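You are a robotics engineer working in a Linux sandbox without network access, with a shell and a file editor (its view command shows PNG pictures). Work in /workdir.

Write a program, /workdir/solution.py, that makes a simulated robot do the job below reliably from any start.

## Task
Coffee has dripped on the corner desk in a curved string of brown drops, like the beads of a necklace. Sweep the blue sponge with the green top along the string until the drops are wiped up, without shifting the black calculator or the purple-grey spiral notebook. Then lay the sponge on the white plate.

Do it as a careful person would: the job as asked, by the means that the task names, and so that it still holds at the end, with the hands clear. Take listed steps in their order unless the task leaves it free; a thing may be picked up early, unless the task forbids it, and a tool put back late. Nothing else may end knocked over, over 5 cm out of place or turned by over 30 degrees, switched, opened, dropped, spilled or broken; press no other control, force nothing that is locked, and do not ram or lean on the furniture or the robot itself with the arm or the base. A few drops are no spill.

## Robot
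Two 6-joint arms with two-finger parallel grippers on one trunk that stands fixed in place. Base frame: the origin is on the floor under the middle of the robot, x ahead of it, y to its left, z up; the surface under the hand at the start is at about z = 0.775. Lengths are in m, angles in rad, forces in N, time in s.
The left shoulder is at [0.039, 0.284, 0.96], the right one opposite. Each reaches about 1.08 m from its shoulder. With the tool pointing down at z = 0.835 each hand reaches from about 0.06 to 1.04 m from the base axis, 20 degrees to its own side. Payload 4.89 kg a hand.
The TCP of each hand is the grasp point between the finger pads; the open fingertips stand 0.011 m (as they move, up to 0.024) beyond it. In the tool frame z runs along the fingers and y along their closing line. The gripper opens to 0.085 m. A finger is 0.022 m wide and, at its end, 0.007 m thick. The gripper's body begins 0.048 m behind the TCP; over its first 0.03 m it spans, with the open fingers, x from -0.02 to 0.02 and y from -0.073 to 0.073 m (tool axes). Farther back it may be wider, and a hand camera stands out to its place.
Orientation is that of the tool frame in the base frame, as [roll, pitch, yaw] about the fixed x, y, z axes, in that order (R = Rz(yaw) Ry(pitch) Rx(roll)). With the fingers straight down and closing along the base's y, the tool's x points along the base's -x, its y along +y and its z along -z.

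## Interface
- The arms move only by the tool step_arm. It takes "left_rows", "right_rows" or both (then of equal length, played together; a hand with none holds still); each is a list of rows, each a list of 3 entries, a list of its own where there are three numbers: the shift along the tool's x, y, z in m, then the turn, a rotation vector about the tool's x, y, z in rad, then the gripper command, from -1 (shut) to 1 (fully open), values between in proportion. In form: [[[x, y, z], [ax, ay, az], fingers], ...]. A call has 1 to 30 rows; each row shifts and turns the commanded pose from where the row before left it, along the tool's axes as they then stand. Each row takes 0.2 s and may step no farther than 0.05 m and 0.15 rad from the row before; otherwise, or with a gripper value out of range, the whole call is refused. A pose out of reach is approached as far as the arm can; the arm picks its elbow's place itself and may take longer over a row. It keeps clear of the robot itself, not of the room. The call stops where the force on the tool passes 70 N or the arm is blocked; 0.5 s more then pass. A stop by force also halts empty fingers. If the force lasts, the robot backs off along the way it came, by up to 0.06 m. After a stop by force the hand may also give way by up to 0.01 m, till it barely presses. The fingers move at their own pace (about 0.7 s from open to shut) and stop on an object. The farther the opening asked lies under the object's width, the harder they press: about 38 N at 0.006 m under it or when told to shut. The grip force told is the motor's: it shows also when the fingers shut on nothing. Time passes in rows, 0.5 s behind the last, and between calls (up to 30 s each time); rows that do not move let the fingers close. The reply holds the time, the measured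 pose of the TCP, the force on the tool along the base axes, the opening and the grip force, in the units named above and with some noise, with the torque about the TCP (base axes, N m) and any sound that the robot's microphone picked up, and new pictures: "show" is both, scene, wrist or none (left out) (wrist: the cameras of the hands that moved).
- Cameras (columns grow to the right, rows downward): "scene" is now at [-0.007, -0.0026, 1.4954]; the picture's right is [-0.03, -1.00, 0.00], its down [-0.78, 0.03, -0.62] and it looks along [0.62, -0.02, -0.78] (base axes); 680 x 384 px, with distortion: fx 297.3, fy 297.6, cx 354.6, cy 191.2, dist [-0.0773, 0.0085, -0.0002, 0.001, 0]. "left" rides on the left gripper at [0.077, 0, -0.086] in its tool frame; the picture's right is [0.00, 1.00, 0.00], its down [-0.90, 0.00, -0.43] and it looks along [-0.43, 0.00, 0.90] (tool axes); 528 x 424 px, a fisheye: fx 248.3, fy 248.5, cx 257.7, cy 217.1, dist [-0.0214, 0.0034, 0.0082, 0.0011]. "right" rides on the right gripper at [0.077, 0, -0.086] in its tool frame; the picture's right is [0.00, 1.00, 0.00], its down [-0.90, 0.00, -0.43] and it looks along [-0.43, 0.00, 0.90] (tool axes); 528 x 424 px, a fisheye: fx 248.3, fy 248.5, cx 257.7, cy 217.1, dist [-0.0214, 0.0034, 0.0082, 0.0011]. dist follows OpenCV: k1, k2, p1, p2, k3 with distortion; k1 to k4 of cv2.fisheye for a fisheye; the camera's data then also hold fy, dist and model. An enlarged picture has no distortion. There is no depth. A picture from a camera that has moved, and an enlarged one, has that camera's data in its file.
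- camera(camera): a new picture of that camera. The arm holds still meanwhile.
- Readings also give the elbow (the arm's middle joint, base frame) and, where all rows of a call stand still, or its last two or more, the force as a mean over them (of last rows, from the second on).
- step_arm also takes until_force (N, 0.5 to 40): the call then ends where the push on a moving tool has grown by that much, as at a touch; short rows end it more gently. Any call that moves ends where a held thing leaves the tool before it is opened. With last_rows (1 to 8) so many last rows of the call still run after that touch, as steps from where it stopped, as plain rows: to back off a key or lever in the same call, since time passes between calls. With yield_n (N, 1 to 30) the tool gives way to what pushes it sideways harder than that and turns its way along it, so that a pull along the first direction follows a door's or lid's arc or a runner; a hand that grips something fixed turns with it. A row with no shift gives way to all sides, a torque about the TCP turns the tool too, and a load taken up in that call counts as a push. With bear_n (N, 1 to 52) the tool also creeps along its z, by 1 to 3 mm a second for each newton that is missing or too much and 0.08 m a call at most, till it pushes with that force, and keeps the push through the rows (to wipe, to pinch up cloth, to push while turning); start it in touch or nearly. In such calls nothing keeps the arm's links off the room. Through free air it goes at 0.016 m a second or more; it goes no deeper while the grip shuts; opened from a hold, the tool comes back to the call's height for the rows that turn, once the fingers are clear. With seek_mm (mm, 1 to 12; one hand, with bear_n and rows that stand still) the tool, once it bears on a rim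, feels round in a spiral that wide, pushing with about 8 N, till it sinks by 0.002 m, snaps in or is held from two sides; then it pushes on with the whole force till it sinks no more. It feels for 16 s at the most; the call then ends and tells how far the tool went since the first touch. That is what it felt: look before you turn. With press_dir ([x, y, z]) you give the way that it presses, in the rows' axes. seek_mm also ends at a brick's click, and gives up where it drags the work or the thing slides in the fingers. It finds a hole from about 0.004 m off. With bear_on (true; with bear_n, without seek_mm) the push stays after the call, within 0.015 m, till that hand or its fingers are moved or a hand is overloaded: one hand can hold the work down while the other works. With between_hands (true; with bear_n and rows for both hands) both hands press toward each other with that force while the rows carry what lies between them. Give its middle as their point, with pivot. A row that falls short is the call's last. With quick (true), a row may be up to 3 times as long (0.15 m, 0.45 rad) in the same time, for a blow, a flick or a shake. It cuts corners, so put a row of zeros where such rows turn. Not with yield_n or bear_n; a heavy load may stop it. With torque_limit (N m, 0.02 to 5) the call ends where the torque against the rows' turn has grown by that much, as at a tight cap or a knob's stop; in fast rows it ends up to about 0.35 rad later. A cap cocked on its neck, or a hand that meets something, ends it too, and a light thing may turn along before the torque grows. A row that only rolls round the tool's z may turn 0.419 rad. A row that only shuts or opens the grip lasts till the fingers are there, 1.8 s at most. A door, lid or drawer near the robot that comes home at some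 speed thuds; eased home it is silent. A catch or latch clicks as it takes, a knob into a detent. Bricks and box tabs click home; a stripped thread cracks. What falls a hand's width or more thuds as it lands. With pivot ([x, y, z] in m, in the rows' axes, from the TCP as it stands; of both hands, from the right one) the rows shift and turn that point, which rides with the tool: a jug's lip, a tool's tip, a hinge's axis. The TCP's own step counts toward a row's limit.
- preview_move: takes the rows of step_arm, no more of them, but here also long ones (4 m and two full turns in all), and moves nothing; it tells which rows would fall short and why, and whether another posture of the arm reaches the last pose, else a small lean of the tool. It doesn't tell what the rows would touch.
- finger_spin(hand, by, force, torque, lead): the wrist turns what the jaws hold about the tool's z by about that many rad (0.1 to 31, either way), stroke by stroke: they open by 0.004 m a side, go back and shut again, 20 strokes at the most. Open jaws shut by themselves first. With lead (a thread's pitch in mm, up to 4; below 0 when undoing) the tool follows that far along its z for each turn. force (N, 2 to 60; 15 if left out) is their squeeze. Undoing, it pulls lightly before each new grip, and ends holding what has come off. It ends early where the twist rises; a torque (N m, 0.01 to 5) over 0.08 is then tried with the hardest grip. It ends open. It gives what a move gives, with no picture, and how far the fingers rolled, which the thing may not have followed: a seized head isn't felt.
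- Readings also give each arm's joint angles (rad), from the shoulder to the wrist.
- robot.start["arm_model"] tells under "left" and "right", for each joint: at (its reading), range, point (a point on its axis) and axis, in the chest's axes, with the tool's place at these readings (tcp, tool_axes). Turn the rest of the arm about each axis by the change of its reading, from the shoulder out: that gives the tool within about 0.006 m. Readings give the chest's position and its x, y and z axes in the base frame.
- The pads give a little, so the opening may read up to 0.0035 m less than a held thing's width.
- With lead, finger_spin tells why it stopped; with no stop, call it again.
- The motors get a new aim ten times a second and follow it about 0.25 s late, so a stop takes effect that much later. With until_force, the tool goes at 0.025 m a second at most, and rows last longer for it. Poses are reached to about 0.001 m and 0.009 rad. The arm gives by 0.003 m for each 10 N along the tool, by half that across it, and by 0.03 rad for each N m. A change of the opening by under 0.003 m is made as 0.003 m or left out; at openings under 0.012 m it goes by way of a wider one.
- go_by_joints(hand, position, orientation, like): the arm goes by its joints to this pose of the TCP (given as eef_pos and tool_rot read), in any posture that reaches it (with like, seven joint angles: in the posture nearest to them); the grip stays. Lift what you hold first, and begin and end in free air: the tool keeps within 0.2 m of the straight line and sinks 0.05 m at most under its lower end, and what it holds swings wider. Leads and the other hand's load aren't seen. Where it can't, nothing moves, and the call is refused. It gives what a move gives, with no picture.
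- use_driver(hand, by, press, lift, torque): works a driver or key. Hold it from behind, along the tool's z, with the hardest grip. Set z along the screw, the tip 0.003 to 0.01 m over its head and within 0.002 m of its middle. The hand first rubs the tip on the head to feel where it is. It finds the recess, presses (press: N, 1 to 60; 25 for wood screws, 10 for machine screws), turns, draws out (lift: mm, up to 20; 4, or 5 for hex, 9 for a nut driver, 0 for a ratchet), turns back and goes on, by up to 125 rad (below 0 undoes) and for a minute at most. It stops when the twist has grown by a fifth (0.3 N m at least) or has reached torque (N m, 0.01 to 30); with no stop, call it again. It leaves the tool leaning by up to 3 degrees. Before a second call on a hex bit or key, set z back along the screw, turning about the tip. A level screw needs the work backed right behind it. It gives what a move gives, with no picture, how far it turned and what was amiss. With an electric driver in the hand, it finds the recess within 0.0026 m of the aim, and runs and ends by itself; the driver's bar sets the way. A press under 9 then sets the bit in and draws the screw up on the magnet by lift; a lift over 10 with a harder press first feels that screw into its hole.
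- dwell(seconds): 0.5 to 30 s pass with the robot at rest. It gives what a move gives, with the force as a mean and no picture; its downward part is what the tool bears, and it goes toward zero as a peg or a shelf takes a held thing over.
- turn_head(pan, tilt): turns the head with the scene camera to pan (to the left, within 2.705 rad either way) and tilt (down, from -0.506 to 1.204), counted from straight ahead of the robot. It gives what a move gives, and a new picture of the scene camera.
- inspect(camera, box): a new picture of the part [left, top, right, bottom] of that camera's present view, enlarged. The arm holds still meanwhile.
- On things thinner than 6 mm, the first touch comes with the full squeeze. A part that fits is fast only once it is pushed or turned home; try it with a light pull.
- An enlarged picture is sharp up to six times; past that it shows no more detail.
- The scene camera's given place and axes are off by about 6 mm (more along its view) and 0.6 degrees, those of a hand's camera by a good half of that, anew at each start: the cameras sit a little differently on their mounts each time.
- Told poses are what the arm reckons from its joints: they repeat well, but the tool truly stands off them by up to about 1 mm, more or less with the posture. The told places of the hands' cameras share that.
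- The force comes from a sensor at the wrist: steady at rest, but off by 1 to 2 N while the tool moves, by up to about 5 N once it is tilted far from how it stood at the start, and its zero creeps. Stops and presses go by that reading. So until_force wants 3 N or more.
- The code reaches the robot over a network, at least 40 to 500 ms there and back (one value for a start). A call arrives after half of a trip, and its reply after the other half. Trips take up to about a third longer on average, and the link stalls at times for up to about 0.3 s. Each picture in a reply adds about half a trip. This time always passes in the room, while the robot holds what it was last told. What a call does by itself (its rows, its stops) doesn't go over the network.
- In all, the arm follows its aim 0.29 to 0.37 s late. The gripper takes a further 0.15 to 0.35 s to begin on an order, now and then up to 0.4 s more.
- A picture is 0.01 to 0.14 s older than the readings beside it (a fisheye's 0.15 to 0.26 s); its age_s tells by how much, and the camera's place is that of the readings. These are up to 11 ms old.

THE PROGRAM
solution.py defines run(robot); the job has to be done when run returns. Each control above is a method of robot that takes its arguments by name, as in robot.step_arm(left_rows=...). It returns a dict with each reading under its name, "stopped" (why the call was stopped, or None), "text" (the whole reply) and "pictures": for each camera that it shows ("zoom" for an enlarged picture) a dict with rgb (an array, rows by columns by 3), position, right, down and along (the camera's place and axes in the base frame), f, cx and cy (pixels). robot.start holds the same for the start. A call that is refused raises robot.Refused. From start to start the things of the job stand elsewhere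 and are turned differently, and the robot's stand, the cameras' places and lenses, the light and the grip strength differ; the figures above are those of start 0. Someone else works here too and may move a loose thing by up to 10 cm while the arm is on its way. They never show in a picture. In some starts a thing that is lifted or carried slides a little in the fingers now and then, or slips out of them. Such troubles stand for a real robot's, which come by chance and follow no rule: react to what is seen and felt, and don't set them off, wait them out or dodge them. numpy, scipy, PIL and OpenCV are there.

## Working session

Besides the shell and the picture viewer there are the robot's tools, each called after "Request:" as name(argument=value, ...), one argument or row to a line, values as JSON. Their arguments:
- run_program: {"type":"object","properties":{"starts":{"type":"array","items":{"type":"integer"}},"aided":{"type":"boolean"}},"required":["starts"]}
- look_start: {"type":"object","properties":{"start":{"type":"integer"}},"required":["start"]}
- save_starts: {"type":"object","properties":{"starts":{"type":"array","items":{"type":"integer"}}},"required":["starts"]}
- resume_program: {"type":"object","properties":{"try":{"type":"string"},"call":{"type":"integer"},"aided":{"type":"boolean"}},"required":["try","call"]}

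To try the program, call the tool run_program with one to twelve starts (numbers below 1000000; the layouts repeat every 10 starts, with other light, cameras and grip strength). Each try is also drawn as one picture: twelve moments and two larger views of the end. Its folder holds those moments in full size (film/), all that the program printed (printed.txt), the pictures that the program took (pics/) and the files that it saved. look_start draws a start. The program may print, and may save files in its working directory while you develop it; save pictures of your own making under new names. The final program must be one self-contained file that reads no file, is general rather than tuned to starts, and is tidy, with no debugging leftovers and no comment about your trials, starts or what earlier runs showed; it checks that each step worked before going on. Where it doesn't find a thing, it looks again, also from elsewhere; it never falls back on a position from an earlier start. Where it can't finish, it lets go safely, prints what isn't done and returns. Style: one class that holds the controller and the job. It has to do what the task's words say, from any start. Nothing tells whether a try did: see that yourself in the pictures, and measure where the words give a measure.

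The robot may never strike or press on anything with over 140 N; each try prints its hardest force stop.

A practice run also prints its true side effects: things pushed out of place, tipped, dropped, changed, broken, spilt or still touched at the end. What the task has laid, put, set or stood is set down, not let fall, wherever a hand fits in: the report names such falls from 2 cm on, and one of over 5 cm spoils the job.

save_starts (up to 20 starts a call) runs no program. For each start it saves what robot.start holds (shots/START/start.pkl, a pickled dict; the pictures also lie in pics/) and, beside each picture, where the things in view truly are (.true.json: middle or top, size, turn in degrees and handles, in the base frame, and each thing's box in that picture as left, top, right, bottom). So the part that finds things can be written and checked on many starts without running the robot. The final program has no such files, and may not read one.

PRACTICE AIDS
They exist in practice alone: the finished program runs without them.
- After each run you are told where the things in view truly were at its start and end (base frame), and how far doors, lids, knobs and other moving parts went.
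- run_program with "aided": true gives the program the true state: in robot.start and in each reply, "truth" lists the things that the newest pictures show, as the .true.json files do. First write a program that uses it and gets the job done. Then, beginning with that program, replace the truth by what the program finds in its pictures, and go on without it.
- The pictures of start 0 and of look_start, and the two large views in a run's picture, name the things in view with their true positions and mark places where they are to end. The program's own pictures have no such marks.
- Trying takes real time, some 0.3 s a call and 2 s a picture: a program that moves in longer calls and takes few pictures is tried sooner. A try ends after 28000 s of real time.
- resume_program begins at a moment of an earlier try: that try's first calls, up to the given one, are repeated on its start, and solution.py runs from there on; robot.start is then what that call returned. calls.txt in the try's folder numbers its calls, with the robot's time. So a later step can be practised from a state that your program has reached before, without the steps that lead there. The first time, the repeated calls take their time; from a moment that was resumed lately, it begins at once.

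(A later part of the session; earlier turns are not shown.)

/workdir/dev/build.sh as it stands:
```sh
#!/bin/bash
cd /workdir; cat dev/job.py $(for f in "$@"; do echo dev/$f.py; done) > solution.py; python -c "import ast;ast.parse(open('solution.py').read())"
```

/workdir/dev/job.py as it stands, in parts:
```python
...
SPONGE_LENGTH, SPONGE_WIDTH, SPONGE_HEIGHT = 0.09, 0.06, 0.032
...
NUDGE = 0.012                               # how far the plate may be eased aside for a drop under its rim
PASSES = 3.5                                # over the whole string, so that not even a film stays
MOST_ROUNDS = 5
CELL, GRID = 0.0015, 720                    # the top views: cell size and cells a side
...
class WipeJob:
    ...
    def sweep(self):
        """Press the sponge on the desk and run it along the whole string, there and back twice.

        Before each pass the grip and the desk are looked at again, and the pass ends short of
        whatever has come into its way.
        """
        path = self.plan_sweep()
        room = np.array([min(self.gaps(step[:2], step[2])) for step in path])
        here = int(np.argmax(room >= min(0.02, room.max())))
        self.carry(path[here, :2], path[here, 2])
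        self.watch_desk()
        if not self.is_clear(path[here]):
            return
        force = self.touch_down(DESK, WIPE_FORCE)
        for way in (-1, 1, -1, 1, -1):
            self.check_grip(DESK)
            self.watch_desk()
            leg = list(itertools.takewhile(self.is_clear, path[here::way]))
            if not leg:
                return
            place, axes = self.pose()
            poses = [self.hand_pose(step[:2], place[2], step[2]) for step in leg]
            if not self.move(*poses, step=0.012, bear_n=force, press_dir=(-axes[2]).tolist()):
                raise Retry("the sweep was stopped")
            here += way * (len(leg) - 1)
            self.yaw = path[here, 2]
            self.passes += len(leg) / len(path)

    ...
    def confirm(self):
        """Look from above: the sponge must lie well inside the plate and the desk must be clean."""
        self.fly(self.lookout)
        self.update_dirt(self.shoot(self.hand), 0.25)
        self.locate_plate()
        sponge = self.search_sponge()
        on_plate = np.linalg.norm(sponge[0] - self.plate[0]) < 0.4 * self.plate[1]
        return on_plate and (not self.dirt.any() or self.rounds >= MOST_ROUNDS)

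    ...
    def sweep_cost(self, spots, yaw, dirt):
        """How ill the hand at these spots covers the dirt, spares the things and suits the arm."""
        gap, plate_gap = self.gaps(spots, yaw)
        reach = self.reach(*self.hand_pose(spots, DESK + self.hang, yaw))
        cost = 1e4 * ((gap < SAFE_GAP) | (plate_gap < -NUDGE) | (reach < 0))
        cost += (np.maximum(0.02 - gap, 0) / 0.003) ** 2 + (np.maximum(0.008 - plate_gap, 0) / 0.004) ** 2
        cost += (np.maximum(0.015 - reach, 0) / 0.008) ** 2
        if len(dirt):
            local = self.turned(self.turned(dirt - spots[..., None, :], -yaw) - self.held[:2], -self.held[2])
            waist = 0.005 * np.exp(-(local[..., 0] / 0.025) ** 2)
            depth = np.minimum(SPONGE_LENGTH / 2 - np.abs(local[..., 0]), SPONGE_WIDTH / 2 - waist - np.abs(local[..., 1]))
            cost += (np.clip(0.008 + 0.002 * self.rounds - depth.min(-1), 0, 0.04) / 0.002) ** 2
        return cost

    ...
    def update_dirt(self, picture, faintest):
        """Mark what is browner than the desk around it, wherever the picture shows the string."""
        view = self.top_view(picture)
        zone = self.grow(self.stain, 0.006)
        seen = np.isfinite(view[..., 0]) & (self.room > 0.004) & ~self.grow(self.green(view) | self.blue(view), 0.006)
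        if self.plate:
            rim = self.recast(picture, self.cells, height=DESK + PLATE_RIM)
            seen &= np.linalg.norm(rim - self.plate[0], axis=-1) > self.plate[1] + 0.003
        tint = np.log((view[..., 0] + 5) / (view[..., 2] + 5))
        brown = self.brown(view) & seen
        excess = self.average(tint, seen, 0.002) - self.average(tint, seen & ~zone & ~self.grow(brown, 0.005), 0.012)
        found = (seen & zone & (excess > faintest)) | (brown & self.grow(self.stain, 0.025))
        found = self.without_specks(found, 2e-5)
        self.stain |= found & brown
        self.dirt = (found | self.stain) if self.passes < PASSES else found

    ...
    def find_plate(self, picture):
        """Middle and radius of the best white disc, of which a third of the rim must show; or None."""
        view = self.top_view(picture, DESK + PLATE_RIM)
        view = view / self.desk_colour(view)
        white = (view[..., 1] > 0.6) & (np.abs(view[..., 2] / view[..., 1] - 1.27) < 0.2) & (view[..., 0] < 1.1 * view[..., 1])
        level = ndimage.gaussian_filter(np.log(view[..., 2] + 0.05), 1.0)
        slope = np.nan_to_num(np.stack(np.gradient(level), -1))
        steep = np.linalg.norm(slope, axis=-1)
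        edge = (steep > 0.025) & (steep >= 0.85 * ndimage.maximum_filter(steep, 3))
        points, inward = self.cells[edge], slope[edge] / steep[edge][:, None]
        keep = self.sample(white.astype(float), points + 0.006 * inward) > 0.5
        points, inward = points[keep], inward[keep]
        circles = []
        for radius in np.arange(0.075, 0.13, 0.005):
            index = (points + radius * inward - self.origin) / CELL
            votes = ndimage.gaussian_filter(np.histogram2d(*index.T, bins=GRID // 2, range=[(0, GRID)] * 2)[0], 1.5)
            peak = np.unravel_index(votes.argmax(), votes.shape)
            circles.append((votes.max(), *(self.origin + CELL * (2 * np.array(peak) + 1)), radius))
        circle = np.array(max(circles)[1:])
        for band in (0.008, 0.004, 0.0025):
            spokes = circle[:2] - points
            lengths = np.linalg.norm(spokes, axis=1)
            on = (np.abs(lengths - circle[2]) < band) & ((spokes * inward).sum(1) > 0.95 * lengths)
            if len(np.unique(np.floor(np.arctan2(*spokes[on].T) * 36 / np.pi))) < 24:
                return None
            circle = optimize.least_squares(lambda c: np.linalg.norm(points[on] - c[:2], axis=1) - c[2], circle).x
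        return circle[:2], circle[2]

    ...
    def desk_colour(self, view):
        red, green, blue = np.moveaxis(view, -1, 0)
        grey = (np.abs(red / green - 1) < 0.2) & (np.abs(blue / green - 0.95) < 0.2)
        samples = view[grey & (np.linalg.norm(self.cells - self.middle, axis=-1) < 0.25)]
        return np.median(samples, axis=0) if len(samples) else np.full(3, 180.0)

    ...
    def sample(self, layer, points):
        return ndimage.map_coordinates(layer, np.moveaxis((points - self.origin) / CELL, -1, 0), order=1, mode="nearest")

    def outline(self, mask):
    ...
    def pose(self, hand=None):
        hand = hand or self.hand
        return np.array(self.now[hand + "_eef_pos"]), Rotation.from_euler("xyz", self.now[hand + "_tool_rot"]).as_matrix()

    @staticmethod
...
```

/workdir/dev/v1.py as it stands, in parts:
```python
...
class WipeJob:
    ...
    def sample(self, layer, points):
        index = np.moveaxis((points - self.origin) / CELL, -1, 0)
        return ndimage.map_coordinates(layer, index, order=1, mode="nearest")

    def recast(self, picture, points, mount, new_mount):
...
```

```bash
cd /workdir/dev; cat faults.py f1.py logger.py; cat rep.py; ls ../runs
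```

```text
SP = [(0.822, 0.16), (0.878, 0.262), (0.918, 0.223), (0.877, 0.228), (0.853, 0.175), (0.95, 0.133), (0.765, 0.195), (0.94, 0.206), (0.904, 0.145), (0.886, 0.202)]
class Faulty(Logged):
    def __init__(self, robot, fault):
        super().__init__(robot); self.fault = fault; self.armed = True
    def fire(self, kind):
        if self.armed and self.fault[0] == kind:
            self.armed = False; self.note("FAULT", self.fault); return True
    def drop(self):
        self.opening[self.hand] = 0.07; self.rest(4); self.move((self.pose()[0] + (0, 0, 0.03), self.pose()[1])); self.opening[self.hand] = SQUEEZED; self.rest(4)
    def survey(self):
        if self.fault[0] == "right":
            real = self.find_sponge; self.find_sponge = lambda p: (np.array([0.8, -0.5]), 0); super().survey(); self.find_sponge = real
        else:
            super().survey()
    def watch_desk(self):
        if self.fire("home"): self.drop()
        if self.passes > 0.9 and self.fire("sweep"):
            self.opening[self.hand] = 0.07; self.rest(4)
        return super().watch_desk()
    def lay_on_plate(self):
        if self.fire("rim"):
            self.locate_plate(); d = self.middle - self.plate[0]; spot = self.plate[0] + self.fault[1] * d / np.linalg.norm(d)
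            self.carry(spot, np.arctan2(d[1], d[0]) + self.fault[2]); self.drop(); self.check_grip(DESK + 0.06)
        super().lay_on_plate()
    def touch_down(self, surface, force):
        if force == SET_FORCE and self.fire("plate"):
            self.move((self.pose()[0] + (*self.fault[1], 0), self.pose()[1]))
        return super().touch_down(surface, force)
    def plan_grasp(self, middle, direction, base):
        self.count = getattr(self, "count", 0) + 1
        if self.count == 2 and self.fire("sponge"):
            middle = middle + self.turned(self.fault[1], direction)
        return super().plan_grasp(middle, direction, base)

def run(robot):
    t = robot.start["truth"]; t = t["things"] if isinstance(t, dict) else t
    c = [x for x in t if x["name"] == "sponge"][0]["centre"][:2]
    fault = FAULTS[int(np.argmin(np.linalg.norm(np.array(SP) - c, axis=1)))]
    if fault[0] == "far":
        pre = Logged(robot); pre.survey(); sp = pre.search_sponge(); real = pre.plan_grasp
        pre.plan_grasp(np.array(fault[1]), fault[2], DESK); tilt = pre.tilt
        def forced(m, d, b):
            p, a = real(m, d, b); pre.tilt = (0.5, tilt[1]); a = pre.frame(pre.yaw, *pre.tilt); return np.append(m - 0.012 * a[:2, 2], p[2] + 0.003), a
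        pre.plan_grasp = forced; pre.pick_up(); pre.carry(np.array(fault[1]) - 0.006 * np.array([1, 0]), fault[2]); pre.touch_down(DESK, 3); pre.release()
        robot_now = pre.now
    elif fault[0] == "push":
        pre = Logged(robot); pre.survey(); mid, r = pre.plate; d = pre.cells[pre.stain]; d = d[np.linalg.norm(d - mid, axis=1).argmin()] - mid; d /= np.linalg.norm(d)
        a = pre.frame(np.arctan2(d[1], d[0])); p = np.append(mid - (r + 0.03) * d, DESK + 0.032); pre.opening["left"] = 0.0
        pre.move((p + (0, 0, 0.1), a), (p, a)); pre.move((p + np.append((0.019 + fault[1]) * d, 0), a), step=0.005); pre.move((p, a)); pre.opening["left"] = 0.085; pre.move((p + (0, 0, 0.15), a))
        robot_now = pre.now
    else:
        robot_now = robot.start
    job = Faulty(robot, fault); job.now = robot_now
    try:
        job.run()
    finally:
        open("log.txt", "w").write("\n".join(job.log) + "\n")
        pickle.dump(job.keep, open("keep.pkl", "wb"))
        print(fault, "rounds", job.rounds)
FAULTS = {0: ("home",), 1: ("rim", 0.1, 0.0), 2: ("rim", 0.122, 0.0), 3: ("rim", 0.085, -1.5), 4: ("push", 0.022), 5: ("sweep",), 6: ("right",), 7: ("far", (0.995, 0.2), 1.2), 8: ("sponge", (0.0, 0.035)), 9: ("plate", (0.07, 0.07))}


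import pickle
class Logged(WipeJob):
    def __init__(self, robot):
        super().__init__(robot); self.log = []; self.keep = []
    def note(self, *a):
        self.log.append(f"[{self.now['clock']:.0f}] " + " ".join(str(np.round(x, 4).tolist()) if isinstance(x, (np.ndarray, float)) else str(x) for x in a))
    def gauge(self, u):
        g = super().gauge(u)
        self.note("gauge", g, "z", self.pose()[0][2], "F", self.now[self.hand + "_ft_force"], self.now[self.hand + "_grasp_force"], self.now[self.hand + "_grip_width"])
        return g
    def find_sponge(self, p):
        r = super().find_sponge(p); self.note("sponge", p["camera"], None if r is None else np.r_[r]); return r
    def find_plate(self, p):
        r = super().find_plate(p); self.note("plate", p["camera"], None if r is None else np.append(*r)); return r
    def plan_grasp(self, *a):
        r = super().plan_grasp(*a); self.note("grasp", r[0], self.yaw, self.tilt); return r
    def plan_sweep(self):
        r = super().plan_sweep(); self.note("plan", len(r), r[::7], np.min([self.gaps(q[:2], q[2]) for q in r], 0)); self.keep.append(("path", r, self.held)); return r
    def update_dirt(self, p, f):
        super().update_dirt(p, f); self.note("dirt", p["camera"], int(self.dirt.sum()))
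        self.keep.append(("dirt", dict(p, rgb=p["rgb"].astype(np.float16)), dict(mount=dict(self.mount), origin=self.origin, middle=self.middle, plate=self.plate, rounds=self.rounds, **{k: np.packbits(getattr(self, k)) for k in ("dirt", "stain", "blocked")})))
    def move(self, *p, **o):
        ok = super().move(*p, **o)
        h = o.get("hand") or self.hand
        if not ok or "bear_n" in o or np.linalg.norm(self.pose(h)[0] - p[-1][0]) > 0.005:
            self.note("move", ok, self.now["stopped"], self.pose(h)[0] - p[-1][0], "F", self.now[h + "_ft_force"])
        return ok

def run(robot):
    job = Logged(robot)
    try:
        job.run()
    finally:
        open("log.txt", "w").write("\n".join(job.log) + "\n")
        pickle.dump(job.keep, open("keep.pkl", "wb"))
        print("rounds", job.rounds, "t", job.now["clock"])
# per run: the drops before, the last wrist look from above, and its brownness magnified (full scale = 0.15)
from lib import *
import glob,sys
from scipy import ndimage
tiles=[]
for run in sorted(r for a in sys.argv[1:] for r in glob.glob(f'../runs/{a}*')):
    fs=[loadpic(f) for f in sorted(glob.glob(run+'/pics/*_left.png'))[1:]]
    hi=[p for p in fs if abs(p['position'][2]-1.055)<0.004]
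    a=hi[0];b=[p for p in hi[2:] if np.linalg.norm(p['position'][:2]-a['position'][:2])<0.2][-1:] or [fs[-1]]
    v=top(a,x=(0.6,1.05),y=(-0.2,0.25)).astype(float);m=(v[...,2]<0.45*v[...,0])&(v[...,1]<0.78*v[...,0])&(v[...,0]>50)
    m=ndimage.binary_opening(m,iterations=3);l,n=ndimage.label(ndimage.binary_dilation(m,iterations=10))
    c=np.array(ndimage.center_of_mass(m,l,range(1,n+1)));sz=ndimage.sum(m,l,range(1,n+1));k=np.argmax(sz/(1+(np.linalg.norm(c-150,axis=1)/80)**4))
    cx,cy=1.05-0.0015*c[k,0],0.25-0.0015*c[k,1]
    T=lambda p:top(p,x=(cx-0.11,cx+0.1295),y=(cy-0.125,cy+0.0945),res=0.001)[:240,:220]
    A,B=T(a),T(b[0]);f=cv2.GaussianBlur(B.astype(np.float32),(0,0),1.5)+5;t=np.log(f[...,0]/f[...,2]);t=t-cv2.medianBlur((t*200+60).clip(0,255).astype(np.uint8),61)/200+0.3
    E=np.repeat((128-t/0.15*128).clip(0,255).astype(np.uint8)[...,None],3,2)
    im=np.hstack([A,B,E])[...,::-1].copy();cv2.putText(im,run.split('start')[1],(3,18),0,0.6,(0,0,255),2);tiles.append(im)
while len(tiles)%3: tiles.append(tiles[0]*0)
cv2.imwrite('/tmp/a.png',np.vstack([np.hstack(tiles[i:i+3]) for i in range(0,len(tiles),3)]))
002_start0
002_start4
003_start0
004_start20
004_start21
004_start22
004_start23
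004_start24
004_start25
004_start26
004_start27
004_start28
004_start29
005_start30
005_start34
005_start35
006_start31
006_start32
006_start33
006_start36
006_start37
006_start38
006_start39
006_start40
006_start44
006_start45
007_start1001
007_start123458
007_start250000
007_start310044
007_start36
007_start38
007_start4827
007_start52372
007_start640205
007_start77713
007_start88889
007_start905516
008_start20
008_start21
008_start22
008_start23
008_start24
008_start25
008_start26
008_start27
008_start28
008_start29
```

```bash
cd /workdir/dev; ./build.sh logger faults f1; tail -3 ../solution.py
```

```text
        pickle.dump(job.keep, open("keep.pkl", "wb"))
        print(fault, "rounds", job.rounds)
FAULTS = {0: ("home",), 1: ("rim", 0.1, 0.0), 2: ("rim", 0.122, 0.0), 3: ("rim", 0.085, -1.5), 4: ("push", 0.022), 5: ("sweep",), 6: ("right",), 7: ("far", (0.995, 0.2), 1.2), 8: ("sponge", (0.0, 0.035)), 9: ("plate", (0.07, 0.07))}
```

Request:
run_program(
  starts=[21,22,23],
  aided=true,
)

```text
start 21: the program ran to its end; ended at 119 s after 77 calls; force stops 0; side effects: none; picture: runs/009_start21/film.png
truly, at the start (base frame, m): sponge middle [0.878, 0.262, 0.791]; side plate middle [0.624, -0.153, 0.785], turned 7.0 degrees; calculator middle [0.942, -0.109, 0.793], turned 41.0 degrees; spiral notebook middle [1.001, 0.127, 0.781], turned -21.0 degrees; small frame middle [0.81, -0.271, 0.842], turned -150.0 degrees; card holder middle [0.788, -0.364, 0.8], turned -150.0 degrees; calculator seven key middle [0.898, -0.124, 0.803], slid to -0.0 (shut 0.0, open 0.003); calculator four key middle [0.917, -0.146, 0.799], slid to -0.0 (shut 0.0, open 0.003); calculator eight key middle [0.92, -0.105, 0.803], slid to -0.0 (shut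 0.0, open 0.003)
truly, at the end (base frame, m): sponge middle [0.638, -0.169, 0.797]; side plate middle [0.624, -0.153, 0.785], turned 7.0 degrees; calculator middle [0.942, -0.109, 0.793], turned 41.0 degrees; spiral notebook middle [1.001, 0.127, 0.781], turned -21.0 degrees; blind slat eleven middle [0.785, -0.541, 1.133], turned to 50.0 degrees (shut 0.0, open 68.0); blind slat ten middle [0.785, -0.541, 1.09], turned to 50.0 degrees (shut 0.0, open 68.0); blind slat twelve middle [0.785, -0.541, 1.176], turned to 50.0 degrees (shut 0.0, open 68.0); blind slat nine middle [0.785, -0.541, 1.046], turned to 50.0 degrees (shut 0.0, open 68.0); blind slat thirteen middle [0.785, -0.541, 1.219], turned to 50.0 degrees (shut 0.0, open 68.0); blind slat eight middle [0.785, -0.541, 1.003], turned to 50.0 degrees (shut 0.0, open 68.0); blind slat fourteen middle [0.785, -0.541, 1.263], turned to 50.0 degrees (shut 0.0, open 68.0); blind slat seven middle [0.785, -0.541, 0.96], turned to 50.0 degrees (shut 0.0, open 68.0); blind slat fifteen middle [0.785, -0.541, 1.306], turned to 50.0 degrees (shut 0.0, open 68.0); blind slat six middle [0.785, -0.541, 0.916], turned to 50.0 degrees (shut 0.0, open 68.0)
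truly, parts that move: calculator seven key slides from 0 (shut) to 3 (open) mm: -0 at the start, -0 to -0 on the way, -0 at the end; calculator four key slides from 0 (shut) to 3 (open) mm: -0 at the start, -0 to -0 on the way, -0 at the end; calculator eight key slides from 0 (shut) to 3 (open) mm: -0 at the start, -0 to -0 on the way, -0 at the end; blind slat eleven turns from 0 (shut) to 68 (open) degrees: 50 at the start, 50 to 50 on the way, 50 at the end; blind slat ten turns from 0 (shut) to 68 (open) degrees: 50 at the start, 50 to 50 on the way, 50 at the end; blind slat twelve turns from 0 (shut) to 68 (open) degrees: 50 at the start, 50 to 50 on the way, 50 at the end; blind slat nine turns from 0 (shut) to 68 (open) degrees: 50 at the start, 50 to 50 on the way, 50 at the end; blind slat thirteen turns from 0 (shut) to 68 (open) degrees: 50 at the start, 50 to 50 on the way, 50 at the end
Taking the sponge afresh: the sponge is out of the fingers.
Done: the drops are wiped up and the sponge lies on the plate.
('rim', 0.1, 0.0) rounds 1

start 22: the program ran to its end; ended at 136 s after 77 calls; force stops 0; side effects: none; picture: runs/009_start22/film.png
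truly, at the start (base frame, m): sponge middle [0.918, 0.223, 0.791]; side plate middle [0.599, -0.098, 0.785], turned 149.0 degrees; calculator middle [1.024, -0.085, 0.793], turned -128.0 degrees; spiral notebook middle [1.085, 0.124, 0.781], turned -147.0 degrees; small frame middle [0.845, -0.306, 0.842], turned -150.0 degrees; card holder middle [0.824, -0.399, 0.8], turned -150.0 degrees; blind slat eight middle [0.821, -0.576, 1.003], turned to 50.0 degrees (shut 0.0, open 68.0); blind slat nine middle [0.821, -0.576, 1.046], turned to 50.0 degrees (shut 0.0, open 68.0); blind slat seven middle [0.821, -0.576, 0.96], turned to 50.0 degrees (shut 0.0, open 68.0); blind slat ten middle [0.821, -0.576, 1.09], turned to 50.0 degrees (shut 0.0, open 68.0); blind slat six middle [0.821, -0.576, 0.916], turned to 50.0 degrees (shut 0.0, open 68.0); blind slat eleven middle [0.821, -0.576, 1.133], turned to 50.0 degrees (shut 0.0, open 68.0); blind slat five middle [0.821, -0.576, 0.873], turned to 50.0 degrees (shut 0.0, open 68.0); blind slat twelve middle [0.821, -0.576, 1.176], turned to 50.0 degrees (shut 0.0, open 68.0); blind slat four middle [0.821, -0.576, 0.83], turned to 50.0 degrees (shut 0.0, open 68.0); blind slat thirteen middle [0.821, -0.576, 1.219], turned to 50.0 degrees (shut 0.0, open 68.0)
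truly, at the end (base frame, m): sponge middle [0.587, -0.082, 0.797]; side plate middle [0.599, -0.098, 0.785], turned 149.0 degrees; calculator middle [1.024, -0.085, 0.793], turned -128.0 degrees; spiral notebook middle [1.085, 0.124, 0.781], turned -147.0 degrees; blind slat eleven middle [0.821, -0.576, 1.133], turned to 50.0 degrees (shut 0.0, open 68.0); blind slat ten middle [0.821, -0.576, 1.09], turned to 50.0 degrees (shut 0.0, open 68.0); blind slat twelve middle [0.821, -0.576, 1.176], turned to 50.0 degrees (shut 0.0, open 68.0); blind slat nine middle [0.821, -0.576, 1.046], turned to 50.0 degrees (shut 0.0, open 68.0)
truly, parts that move: blind slat eight turns from 0 (shut) to 68 (open) degrees: 50 at the start, 50 to 50 on the way, 50 at the end; blind slat nine turns from 0 (shut) to 68 (open) degrees: 50 at the start, 50 to 50 on the way, 50 at the end; blind slat seven turns from 0 (shut) to 68 (open) degrees: 50 at the start, 50 to 50 on the way, 50 at the end; blind slat ten turns from 0 (shut) to 68 (open) degrees: 50 at the start, 50 to 50 on the way, 50 at the end; blind slat six turns from 0 (shut) to 68 (open) degrees: 50 at the start, 50 to 50 on the way, 50 at the end; blind slat eleven turns from 0 (shut) to 68 (open) degrees: 50 at the start, 50 to 50 on the way, 50 at the end; blind slat five turns from 0 (shut) to 68 (open) degrees: 50 at the start, 50 to 50 on the way, 50 at the end; blind slat twelve turns from 0 (shut) to 68 (open) degrees: 50 at the start, 50 to 50 on the way, 50 at the end
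Taking the sponge afresh: the sponge is out of the fingers.
Done: the drops are wiped up and the sponge lies on the plate.
('rim', 0.122, 0.0) rounds 1

start 23: the program ran to its end; ended at 147 s after 77 calls; force stops 0; side effects: none; picture: runs/009_start23/film.png
truly, at the start (base frame, m): sponge middle [0.877, 0.228, 0.791]; side plate middle [0.737, -0.184, 0.785], turned 83.0 degrees; calculator middle [1.016, -0.102, 0.793], turned -52.0 degrees; spiral notebook middle [1.165, 0.154, 0.781], turned 111.0 degrees; small frame middle [0.916, -0.306, 0.842], turned -150.0 degrees; blind slat ten middle [0.891, -0.576, 1.09], turned to 50.0 degrees (shut 0.0, open 68.0); blind slat eleven middle [0.891, -0.576, 1.133], turned to 50.0 degrees (shut 0.0, open 68.0); blind slat nine middle [0.891, -0.576, 1.046], turned to 50.0 degrees (shut 0.0, open 68.0); card holder middle [0.895, -0.399, 0.8], turned -150.0 degrees; blind slat twelve middle [0.891, -0.576, 1.176], turned to 50.0 degrees (shut 0.0, open 68.0); blind slat eight middle [0.891, -0.576, 1.003], turned to 50.0 degrees (shut 0.0, open 68.0)
truly, at the end (base frame, m): sponge middle [0.749, -0.173, 0.797]; side plate middle [0.737, -0.184, 0.785], turned 83.0 degrees; calculator middle [1.016, -0.102, 0.793], turned -52.0 degrees; spiral notebook middle [1.165, 0.154, 0.781], turned 111.0 degrees
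truly, parts that move: blind slat ten turns from 0 (shut) to 68 (open) degrees: 50 at the start, 50 to 50 on the way, 50 at the end; blind slat eleven turns from 0 (shut) to 68 (open) degrees: 50 at the start, 50 to 50 on the way, 50 at the end; blind slat nine turns from 0 (shut) to 68 (open) degrees: 50 at the start, 50 to 50 on the way, 50 at the end; blind slat twelve turns from 0 (shut) to 68 (open) degrees: 50 at the start, 50 to 50 on the way, 50 at the end; blind slat eight turns from 0 (shut) to 68 (open) degrees: 50 at the start, 50 to 50 on the way, 50 at the end; calculator four key slides from 0 (shut) to 3 (open) mm: -0 at the start, -0 to -0 on the way, -0 at the end; calculator seven key slides from 0 (shut) to 3 (open) mm: -0 at the start, -0 to -0 on the way, -0 at the end; calculator one key slides from 0 (shut) to 3 (open) mm: -0 at the start, -0 to -0 on the way, -0 at the end
Taking the sponge afresh: the sponge is out of the fingers.
Done: the drops are wiped up and the sponge lies on the plate.
('rim', 0.085, -1.5) rounds 1
```

```bash
cd /workdir/runs; for s in 21 22 23; do echo == $s; sed -n '/FAULT/,$p' 009_start$s/log.txt | cut -c1-170; done
```

```text
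== 21
[71] FAULT ('rim', 0.1, 0.0)
[71] plate scene [0.6243, -0.1541, 0.1]
[76] gauge [0.0045, -0.0007, 0.0033] z 0.8474 F [-0.5, -1.2, 0.9] 6.2 0.0441
[81] gauge [0.0013, 0.0053, 0.0429] z 0.8774 F [-0.6, -0.7, 1.1] 0.1 0.042
[86] sponge left [0.6692, -0.0422, 1.1584, 0.785]
[86] grasp [0.6706, -0.0389, 0.816] -1.9832 (0.3, 0)
[92] sponge left [0.6658, -0.0477, 1.1696, 0.7907]
[92] grasp [0.6672, -0.0445, 0.8217] -1.972 (0.3, 0)
[97] gauge [-0.0076, 0.0011, -0.0035] z 0.8217 F [0.2, 0.7, -1.2] 0.0 0.0801
[99] gauge [-0.0075, 0.0013, -0.0108] z 0.8235 F [1.1, 1.3, 2.1] 7.3 0.0444
[99] plate scene [0.6246, -0.154, 0.1001]
[103] gauge [-0.0046, -0.0006, -0.0105] z 0.8463 F [0.3, 0.5, -0.4] 6.2 0.0441
[103] plate scene [0.6242, -0.1539, 0.0999]
[107] move True None [-0.0001, 0.0001, -0.0002] F [1.0, -0.3, 2.4]
[114] dirt left 0
[114] plate scene [0.6244, -0.1542, 0.1]
[114] sponge left [0.6373, -0.1691, 2.3562, 0.781]
== 22
[84] FAULT ('rim', 0.122, 0.0)
[84] plate scene [0.6021, -0.0965, 0.0985]
[89] gauge [0.0069, 0.0004, 0.0213] z 0.8486 F [0.4, -0.7, 0.1] 5.1 0.0437
[96] gauge [-0.0094, 0.0026, 0.0075] z 0.8781 F [-0.1, -0.9, -0.3] 0.0 0.0415
[101] sponge left [0.7017, -0.0135, 0.6823, 0.7864]
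[101] grasp [0.6989, -0.0158, 0.8174] 0.6823 (0.3, 0)
[103] sponge left [0.7011, -0.0136, 0.6947, 0.7867]
[103] grasp [0.6984, -0.0159, 0.8177] 0.6947 (0.3, 0)
[109] gauge [0.0198, -0.0012, -0.0064] z 0.8187 F [0.1, -0.8, 0.5] 0.1 0.0808
[112] gauge [0.0221, -0.001, 0.0003] z 0.8196 F [0.1, -0.3, 3.1] 5.8 0.0432
[112] plate scene [0.6021, -0.0965, 0.0985]
[117] gauge [0.0179, -0.0015, -0.0425] z 0.8475 F [1.1, 0.2, -0.3] 5.2 0.0432
[117] plate scene [0.6026, -0.0962, 0.0989]
[122] move True None [-0.0004, 0.0, -0.0007] F [0.2, 0.9, 2.1]
[130] dirt left 0
[130] plate scene [0.6021, -0.0965, 0.0986]
[130] sponge left [0.59, -0.0843, 2.3562, 0.781]
== 23
[94] FAULT ('rim', 0.085, -1.5)
[94] plate scene [0.7386, -0.1842, 0.0999]
[100] gauge [0.0064, -0.0, -0.0005] z 0.8481 F [-0.9, -0.2, 0.6] 6.1 0.0436
[106] gauge [-0.0249, -0.0383, -1.1307] z 0.8786 F [-0.2, -0.6, 0.6] 0.2 0.0416
[112] sponge left [0.7634, -0.1221, 2.8633, 0.7871]
[112] grasp [0.7599, -0.1212, 0.8181] -0.2783 (0.3, 0)
[114] sponge left [0.7633, -0.122, 2.8462, 0.7871]
[114] grasp [0.7599, -0.1209, 0.8181] -0.2954 (0.3, 0)
[120] gauge [0.0045, -0.006, -0.2756] z 0.818 F [-0.2, -0.8, 0.5] 0.1 0.0808
[123] gauge [0.0045, -0.0103, -0.2861] z 0.8189 F [-0.6, 0.1, 2.8] 6.3 0.0444
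[123] plate scene [0.7386, -0.1839, 0.1001]
[127] gauge [0.0055, -0.0106, -0.3029] z 0.8471 F [-0.6, 0.0, 0.5] 5.4 0.044
[127] plate scene [0.7381, -0.1841, 0.0996]
[133] move True None [-0.0004, 0.0001, -0.0019] F [-0.4, -0.7, 2.3]
[140] dirt left 0
[140] plate scene [0.7386, -0.1841, 0.0999]
[140] sponge left [0.751, -0.1711, 2.4527, 0.781]
```

View /workdir/runs/009_start21/film.png

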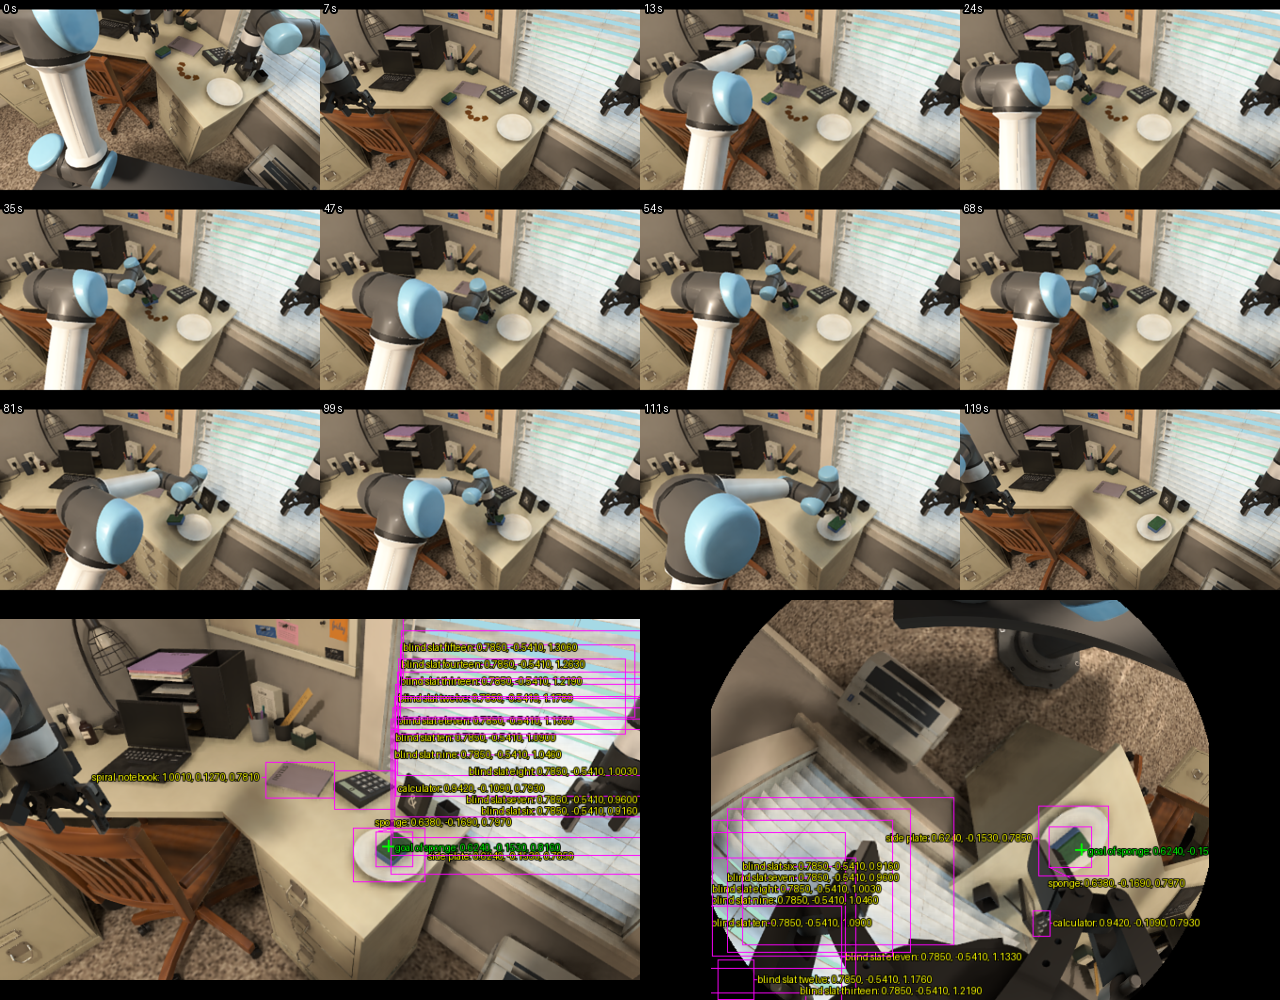

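```bash
cd /workdir/dev; cat dirt.py; python dirt.py ../runs/009_start21 ../runs/009_start22 ../runs/009_start23 ../runs/008_start21 ../runs/008_start26; for s in 008_start21 008_start26 009_start21; do echo == $s; grep -E "dirt|plan|move|FAULT" ../runs/$s/log.txt | cut -c1-200; done
```

```text
# the pictures in which the program judged the desk, with what it took for dirt
from lib import *
from job import *
import sys,types
ims=[]
for run in sys.argv[1:]:
  for k in pickle.load(open(f'../runs/{run}/keep.pkl','rb')):
    if k[0]!='dirt': continue
    p,st=k[1],k[2];j=WipeJob(types.SimpleNamespace(start=start(0)));j.mount=st['mount'];j.centre_grid(st['origin']+CELL*GRID/2)
    p['rgb']=p['rgb'].astype(np.float32);v=np.nan_to_num(j.top_view(p))[...,::-1].clip(0,255).astype(np.uint8);v=cv2.resize(v,None,fx=2,fy=2)
    m=np.unpackbits(st['dirt']).reshape(GRID,GRID)
    cs,_=cv2.findContours(cv2.resize(m,None,fx=2,fy=2,interpolation=0),cv2.RETR_LIST,cv2.CHAIN_APPROX_NONE);cv2.drawContours(v,cs,-1,(255,0,255),1)
    v=v[720-130:720+150,720-150:720+110][::-1,::-1].copy();cv2.putText(v,run[-6:]+' '+p['camera'],(3,15),0,0.5,(0,0,255),1);ims.append(v)
while len(ims)%7: ims.append(ims[0]*0)
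cv2.imwrite('/tmp/a.png',np.vstack([np.hstack(ims[i:i+7]) for i in range(0,len(ims),7)]))
== 008_start21
[32] dirt scene 3924
[32] plan 27 [[0.8156, 0.1153, -1.0257], [0.7626, 0.12, -0.8857], [0.7156, 0.0954, -0.4657], [0.7026, 0.044, -0.4657]] [0.0327, 0.0455]
[40] move True None [0.0003, 0.0001, -0.006] F [0.0, 0.2, 3.5]
[42] move True None [-0.0003, -0.0004, -0.0007] F [0.5, 0.4, 4.2]
[49] move True None [-0.0002, 0.0015, -0.0023] F [-0.9, 4.6, 5.6]
[56] move True None [-0.0015, -0.0013, -0.0004] F [-4.2, 0.8, 5.4]
[63] move True None [0.0011, 0.0014, -0.0005] F [-0.2, 5.1, 6.1]
[70] move True None [-0.0011, -0.0009, -0.0001] F [-3.4, 1.7, 5.7]
[72] dirt scene 15
[72] plan 27 [[0.8156, 0.1153, -0.4657], [0.7626, 0.12, -0.4657], [0.7156, 0.0954, -0.4657], [0.7026, 0.044, -0.4657]] [0.0391, 0.0454]
[80] move True None [0.0001, -0.0001, -0.005] F [-0.2, 0.8, 3.4]
[82] move True None [0.0001, -0.0, -0.0006] F [-0.4, 0.2, 4.0]
[88] move True None [0.0, 0.0019, -0.0034] F [0.1, 4.5, 5.5]
[95] move True None [-0.0013, -0.002, 0.0002] F [-4.7, 0.5, 5.9]
[101] move True None [0.0013, 0.002, -0.0005] F [-1.3, 4.9, 5.9]
[108] move True None [-0.0016, -0.0023, 0.0001] F [-4.1, 0.7, 6.6]
[110] dirt scene 0
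[110] FAULT ('rim', 0.1, 0.0)
== 008_start26
[31] dirt scene 3838
[31] plan 27 [[0.8749, 0.1054, 0.7271], [0.8334, 0.119, 0.9721], [0.7867, 0.0949, 0.3421], [0.7739, 0.0429, 0.3071]] [0.0549, 0.0406]
[39] move True None [-0.0003, 0.0001, -0.0043] F [-1.1, -0.4, 4.3]
[40] move True None [0.0005, -0.0, -0.0012] F [-0.7, 0.0, 5.3]
[47] move True None [0.0001, 0.0023, -0.0029] F [-0.7, 4.7, 6.0]
[54] move True None [-0.0007, -0.0017, -0.0011] F [-4.4, 1.7, 6.5]
[61] move True None [0.0009, 0.0008, 0.0006] F [-0.6, 4.5, 5.8]
[68] move True None [-0.0011, -0.0011, -0.0007] F [-4.4, 0.8, 6.6]
[71] move True None [0.0023, 0.0, -0.0047] F [-0.4, -0.4, -0.4]
[71] dirt scene 0
[79] move True None [-0.0001, 0.0001, -0.0027] F [0.1, 0.0, 1.3]
[86] dirt right 0
== 009_start21
[31] dirt scene 3904
[31] plan 27 [[0.816, 0.1149, -1.0255], [0.763, 0.1197, -0.9905], [0.7159, 0.0952, -0.4655], [0.7028, 0.0438, -0.4655]] [0.0338, 0.0454]
[39] move True None [0.0003, 0.0002, -0.005] F [0.2, 0.6, 3.5]
[40] move True None [-0.0006, 0.0002, -0.0007] F [0.8, 0.6, 4.0]
[48] move True None [-0.0, 0.0014, -0.0027] F [-1.1, 4.7, 5.6]
[54] move True None [-0.0013, -0.0013, -0.0001] F [-4.0, 1.6, 5.5]
[61] move True None [0.0018, 0.0004, -0.0004] F [-0.6, 4.5, 5.8]
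[68] move True None [-0.0013, -0.0005, -0.0001] F [-3.3, 1.5, 5.6]
[71] dirt scene 0
[71] FAULT ('rim', 0.1, 0.0)
[107] move True None [-0.0001, 0.0001, -0.0002] F [1.0, -0.3, 2.4]
[114] dirt left 0
```

View /tmp/a.png

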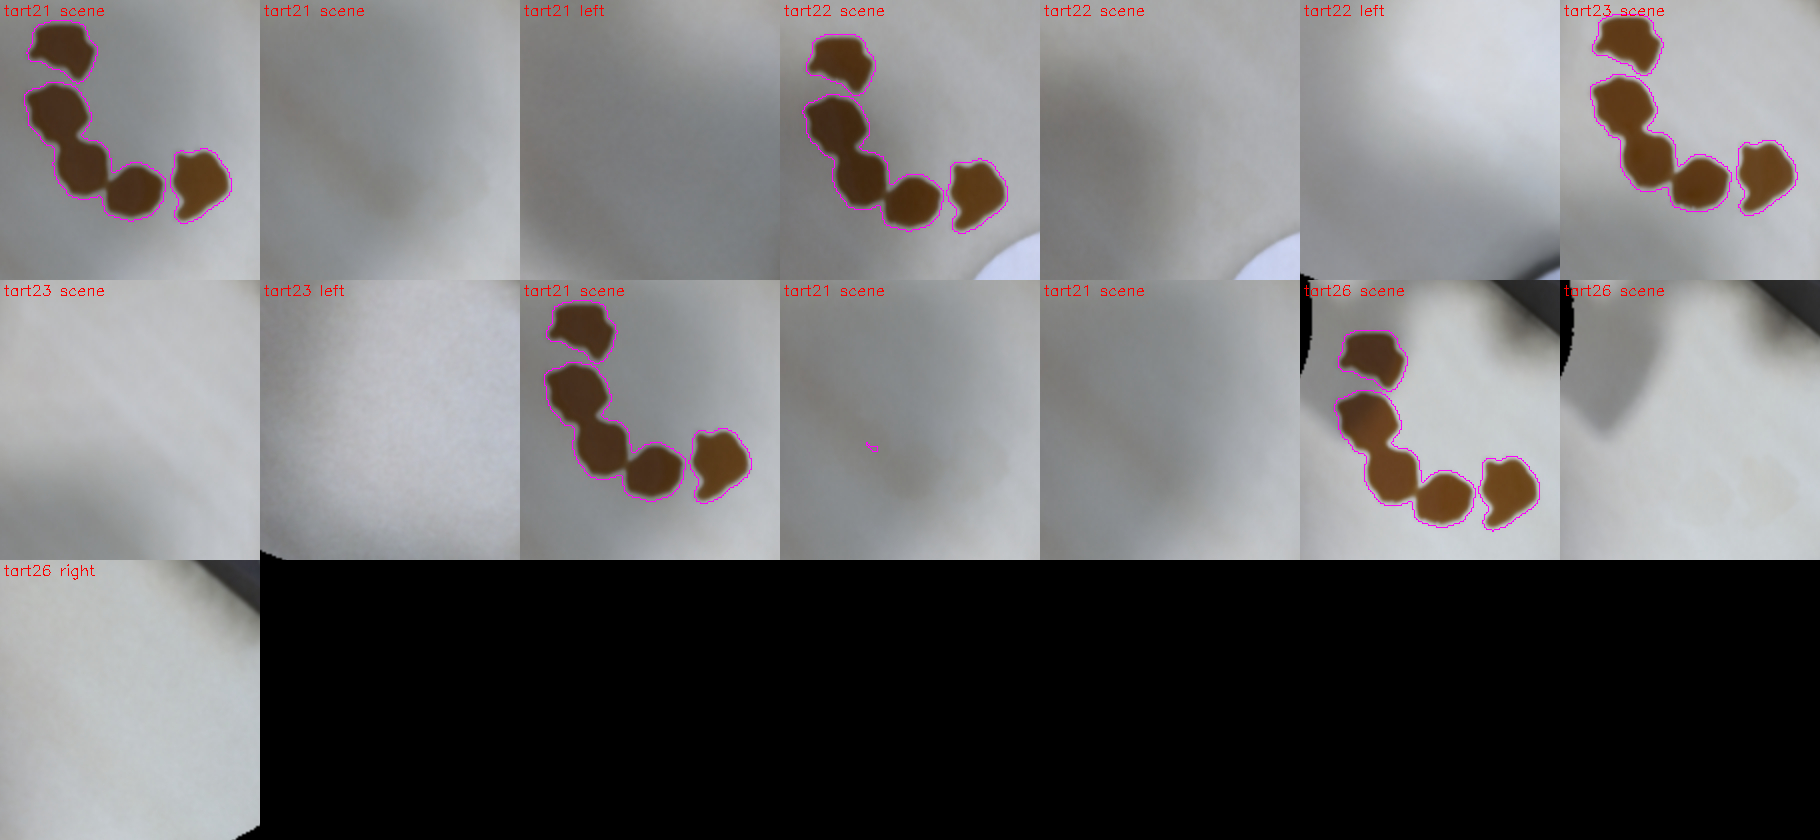

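```bash
cd /workdir/dev; cp job.py job_009.py; python - <<'E'
s=open('job.py').read()
def rep(a,b):
    global s
    assert s.count(a)==1,(a,s.count(a))
    s=s.replace(a,b)
rep('PASSES = 3.5                                # over the whole string, so that not even a film stays',
    'PASSES = 6                                  # over the whole string, so that not even a film stays')
rep('run it along the whole string, there and back twice.','run it back and forth along the whole string.')
rep('for way in (-1, 1, -1, 1, -1):','for way in itertools.islice(itertools.cycle((-1, 1)), PASSES + 1):')
rep('if self.passes < PASSES else found','if self.passes < PASSES - 0.5 else found')
rep('< 0.4 * self.plate[1]','< 0.3 * self.plate[1]')
rep('''            depth = np.minimum(SPONGE_LENGTH / 2 - np.abs(local[..., 0]), SPONGE_WIDTH / 2 - waist - np.abs(local[..., 1]))
''','''            along, across = np.moveaxis(np.abs(local), -1, 0)
            waist = 0.005 * np.exp(-(along / 0.025) ** 2)
            depth = np.minimum(SPONGE_LENGTH / 2 - along, SPONGE_WIDTH / 2 - waist - across)
''')
rep('''            waist = 0.005 * np.exp(-(local[..., 0] / 0.025) ** 2)
''','')
rep('''        view = view / self.desk_colour(view)
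        white = (view[..., 1] > 0.6) & (np.abs(view[..., 2] / view[..., 1] - 1.27) < 0.2) & (view[..., 0] < 1.1 * view[..., 1])
        level = ndimage.gaussian_filter(np.log(view[..., 2] + 0.05), 1.0)
''','''        red, green, blue = np.moveaxis(view / self.desk_colour(view), -1, 0)
        white = (green > 0.6) & (np.abs(blue / green - 1.27) < 0.2) & (red < 1.1 * green)
        level = ndimage.gaussian_filter(np.log(blue + 0.05), 1.0)
''')
rep('''        return ndimage.map_coordinates(layer, np.moveaxis((points - self.origin) / CELL, -1, 0), order=1, mode="nearest")
''','''        index = np.moveaxis((points - self.origin) / CELL, -1, 0)
        return ndimage.map_coordinates(layer, index, order=1, mode="nearest")
''')
rep('''        return np.array(self.now[hand + "_eef_pos"]), Rotation.from_euler("xyz", self.now[hand + "_tool_rot"]).as_matrix()
''','''        axes = Rotation.from_euler("xyz", self.now[hand + "_tool_rot"]).as_matrix()
        return np.array(self.now[hand + "_eef_pos"]), axes
''')
open('job.py','w').write(s)
E
awk 'length>120{print FILENAME":"FNR": "length}' job.py; python -m pyflakes job.py 2>&1 | head; python - <<'E'
import re
s=open('/workdir/dev/job.py').read()
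for n in set(re.findall(r'\b[A-Z_]{2,}\b',s))|set(re.findall(r'def (\w+)',s)):
    if len(re.findall(r'\b'+n+r'\b',s))<2: print('once',n)
E
cat t8.py | head -30
```

```text
python3.13: No module named pyflakes
once INTER_LINEAR
once __init__
once CHAIN_APPROX_NONE
once RETR_EXTERNAL
once CC_STAT_AREA
from lib import *
from job import *
import types,time,sys
def load(s):
    D=pickle.load(open(f'../runs/004_start{s}/data.pkl','rb'))
    j=WipeJob(types.SimpleNamespace(start=start(s%10)))
    def dev(k):
        j.now=D[k]['now'];return j.develop(D[k],D[k]['camera'])
    j.overview=dev('scene');j.middle=j.cells[j.find_drops(j.top_view(j.overview))].mean(0);j.centre_grid(j.middle)
    close=dev('zoom0');views=[dev(f'v{i}') for i in range(3)]
    j.balance(close);j.balance(*views);j.calibrate_hand(views);j.stain=sum(j.find_drops(j.top_view(v)).astype(int) for v in views)>=2
    j.calibrate_scene(close);j.stain|=j.find_drops(j.top_view(close));j.dirt=j.stain.copy()
    j.plate=j.find_plate(close);j.map_things(close)
    return j,D,dev
def tr(p,n):
    t=p['truth'];t=t['things'] if isinstance(t,dict) else t
    return ([x for x in t if x['name']==n] or [None])[0]
def draw(j,view,path=None,T=None):
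    v=np.nan_to_num(view)[:,:,::-1].clip(0,255).astype(np.uint8).copy();v=cv2.resize(v,None,fx=2,fy=2)
    px=lambda P:np.round(((np.asarray(P)-j.origin)/CELL*2+0.5)[...,::-1]).astype(np.int32)
    for m,c in((j.blocked,(0,0,255)),(j.dirt,(255,0,255))):
        cs,_=cv2.findContours(cv2.resize(m.astype(np.uint8),None,fx=2,fy=2,interpolation=0),cv2.RETR_LIST,cv2.CHAIN_APPROX_NONE);cv2.drawContours(v,cs,-1,c,1)
    if j.plate: cv2.circle(v,tuple(px(j.plate[0]).tolist()),int(j.plate[1]/CELL*2),(0,160,0),1)
    if T:
      for n in('calculator','spiral notebook'):
        t=T[n];K=np.array(t['centre'][:2])+j.turned(np.array([(1,1),(1,-1),(-1,-1),(-1,1)])*t['size'][:2]/2,np.radians(t['yaw']));cv2.polylines(v,[px(K)],True,(255,255,0),1)
    if path is not None:
        for x,y,a in list(path[::4])+[path[-1]]:
            K=np.array([x,y])+j.turned(j.held[:2]+j.turned(np.array([(1,1),(1,-1),(-1,-1),(-1,1)])*(0.045,0.03),j.held[2]),a);cv2.polylines(v,[px(K)],True,(255,80,0),1)
        cv2.polylines(v,[px(path[:,:2])],False,(0,0,0),1)
```

```bash
cd /workdir/dev; ./build.sh; cmp job.py ../solution.py && echo same; cp job.py job_010.py
```

```text
same
```

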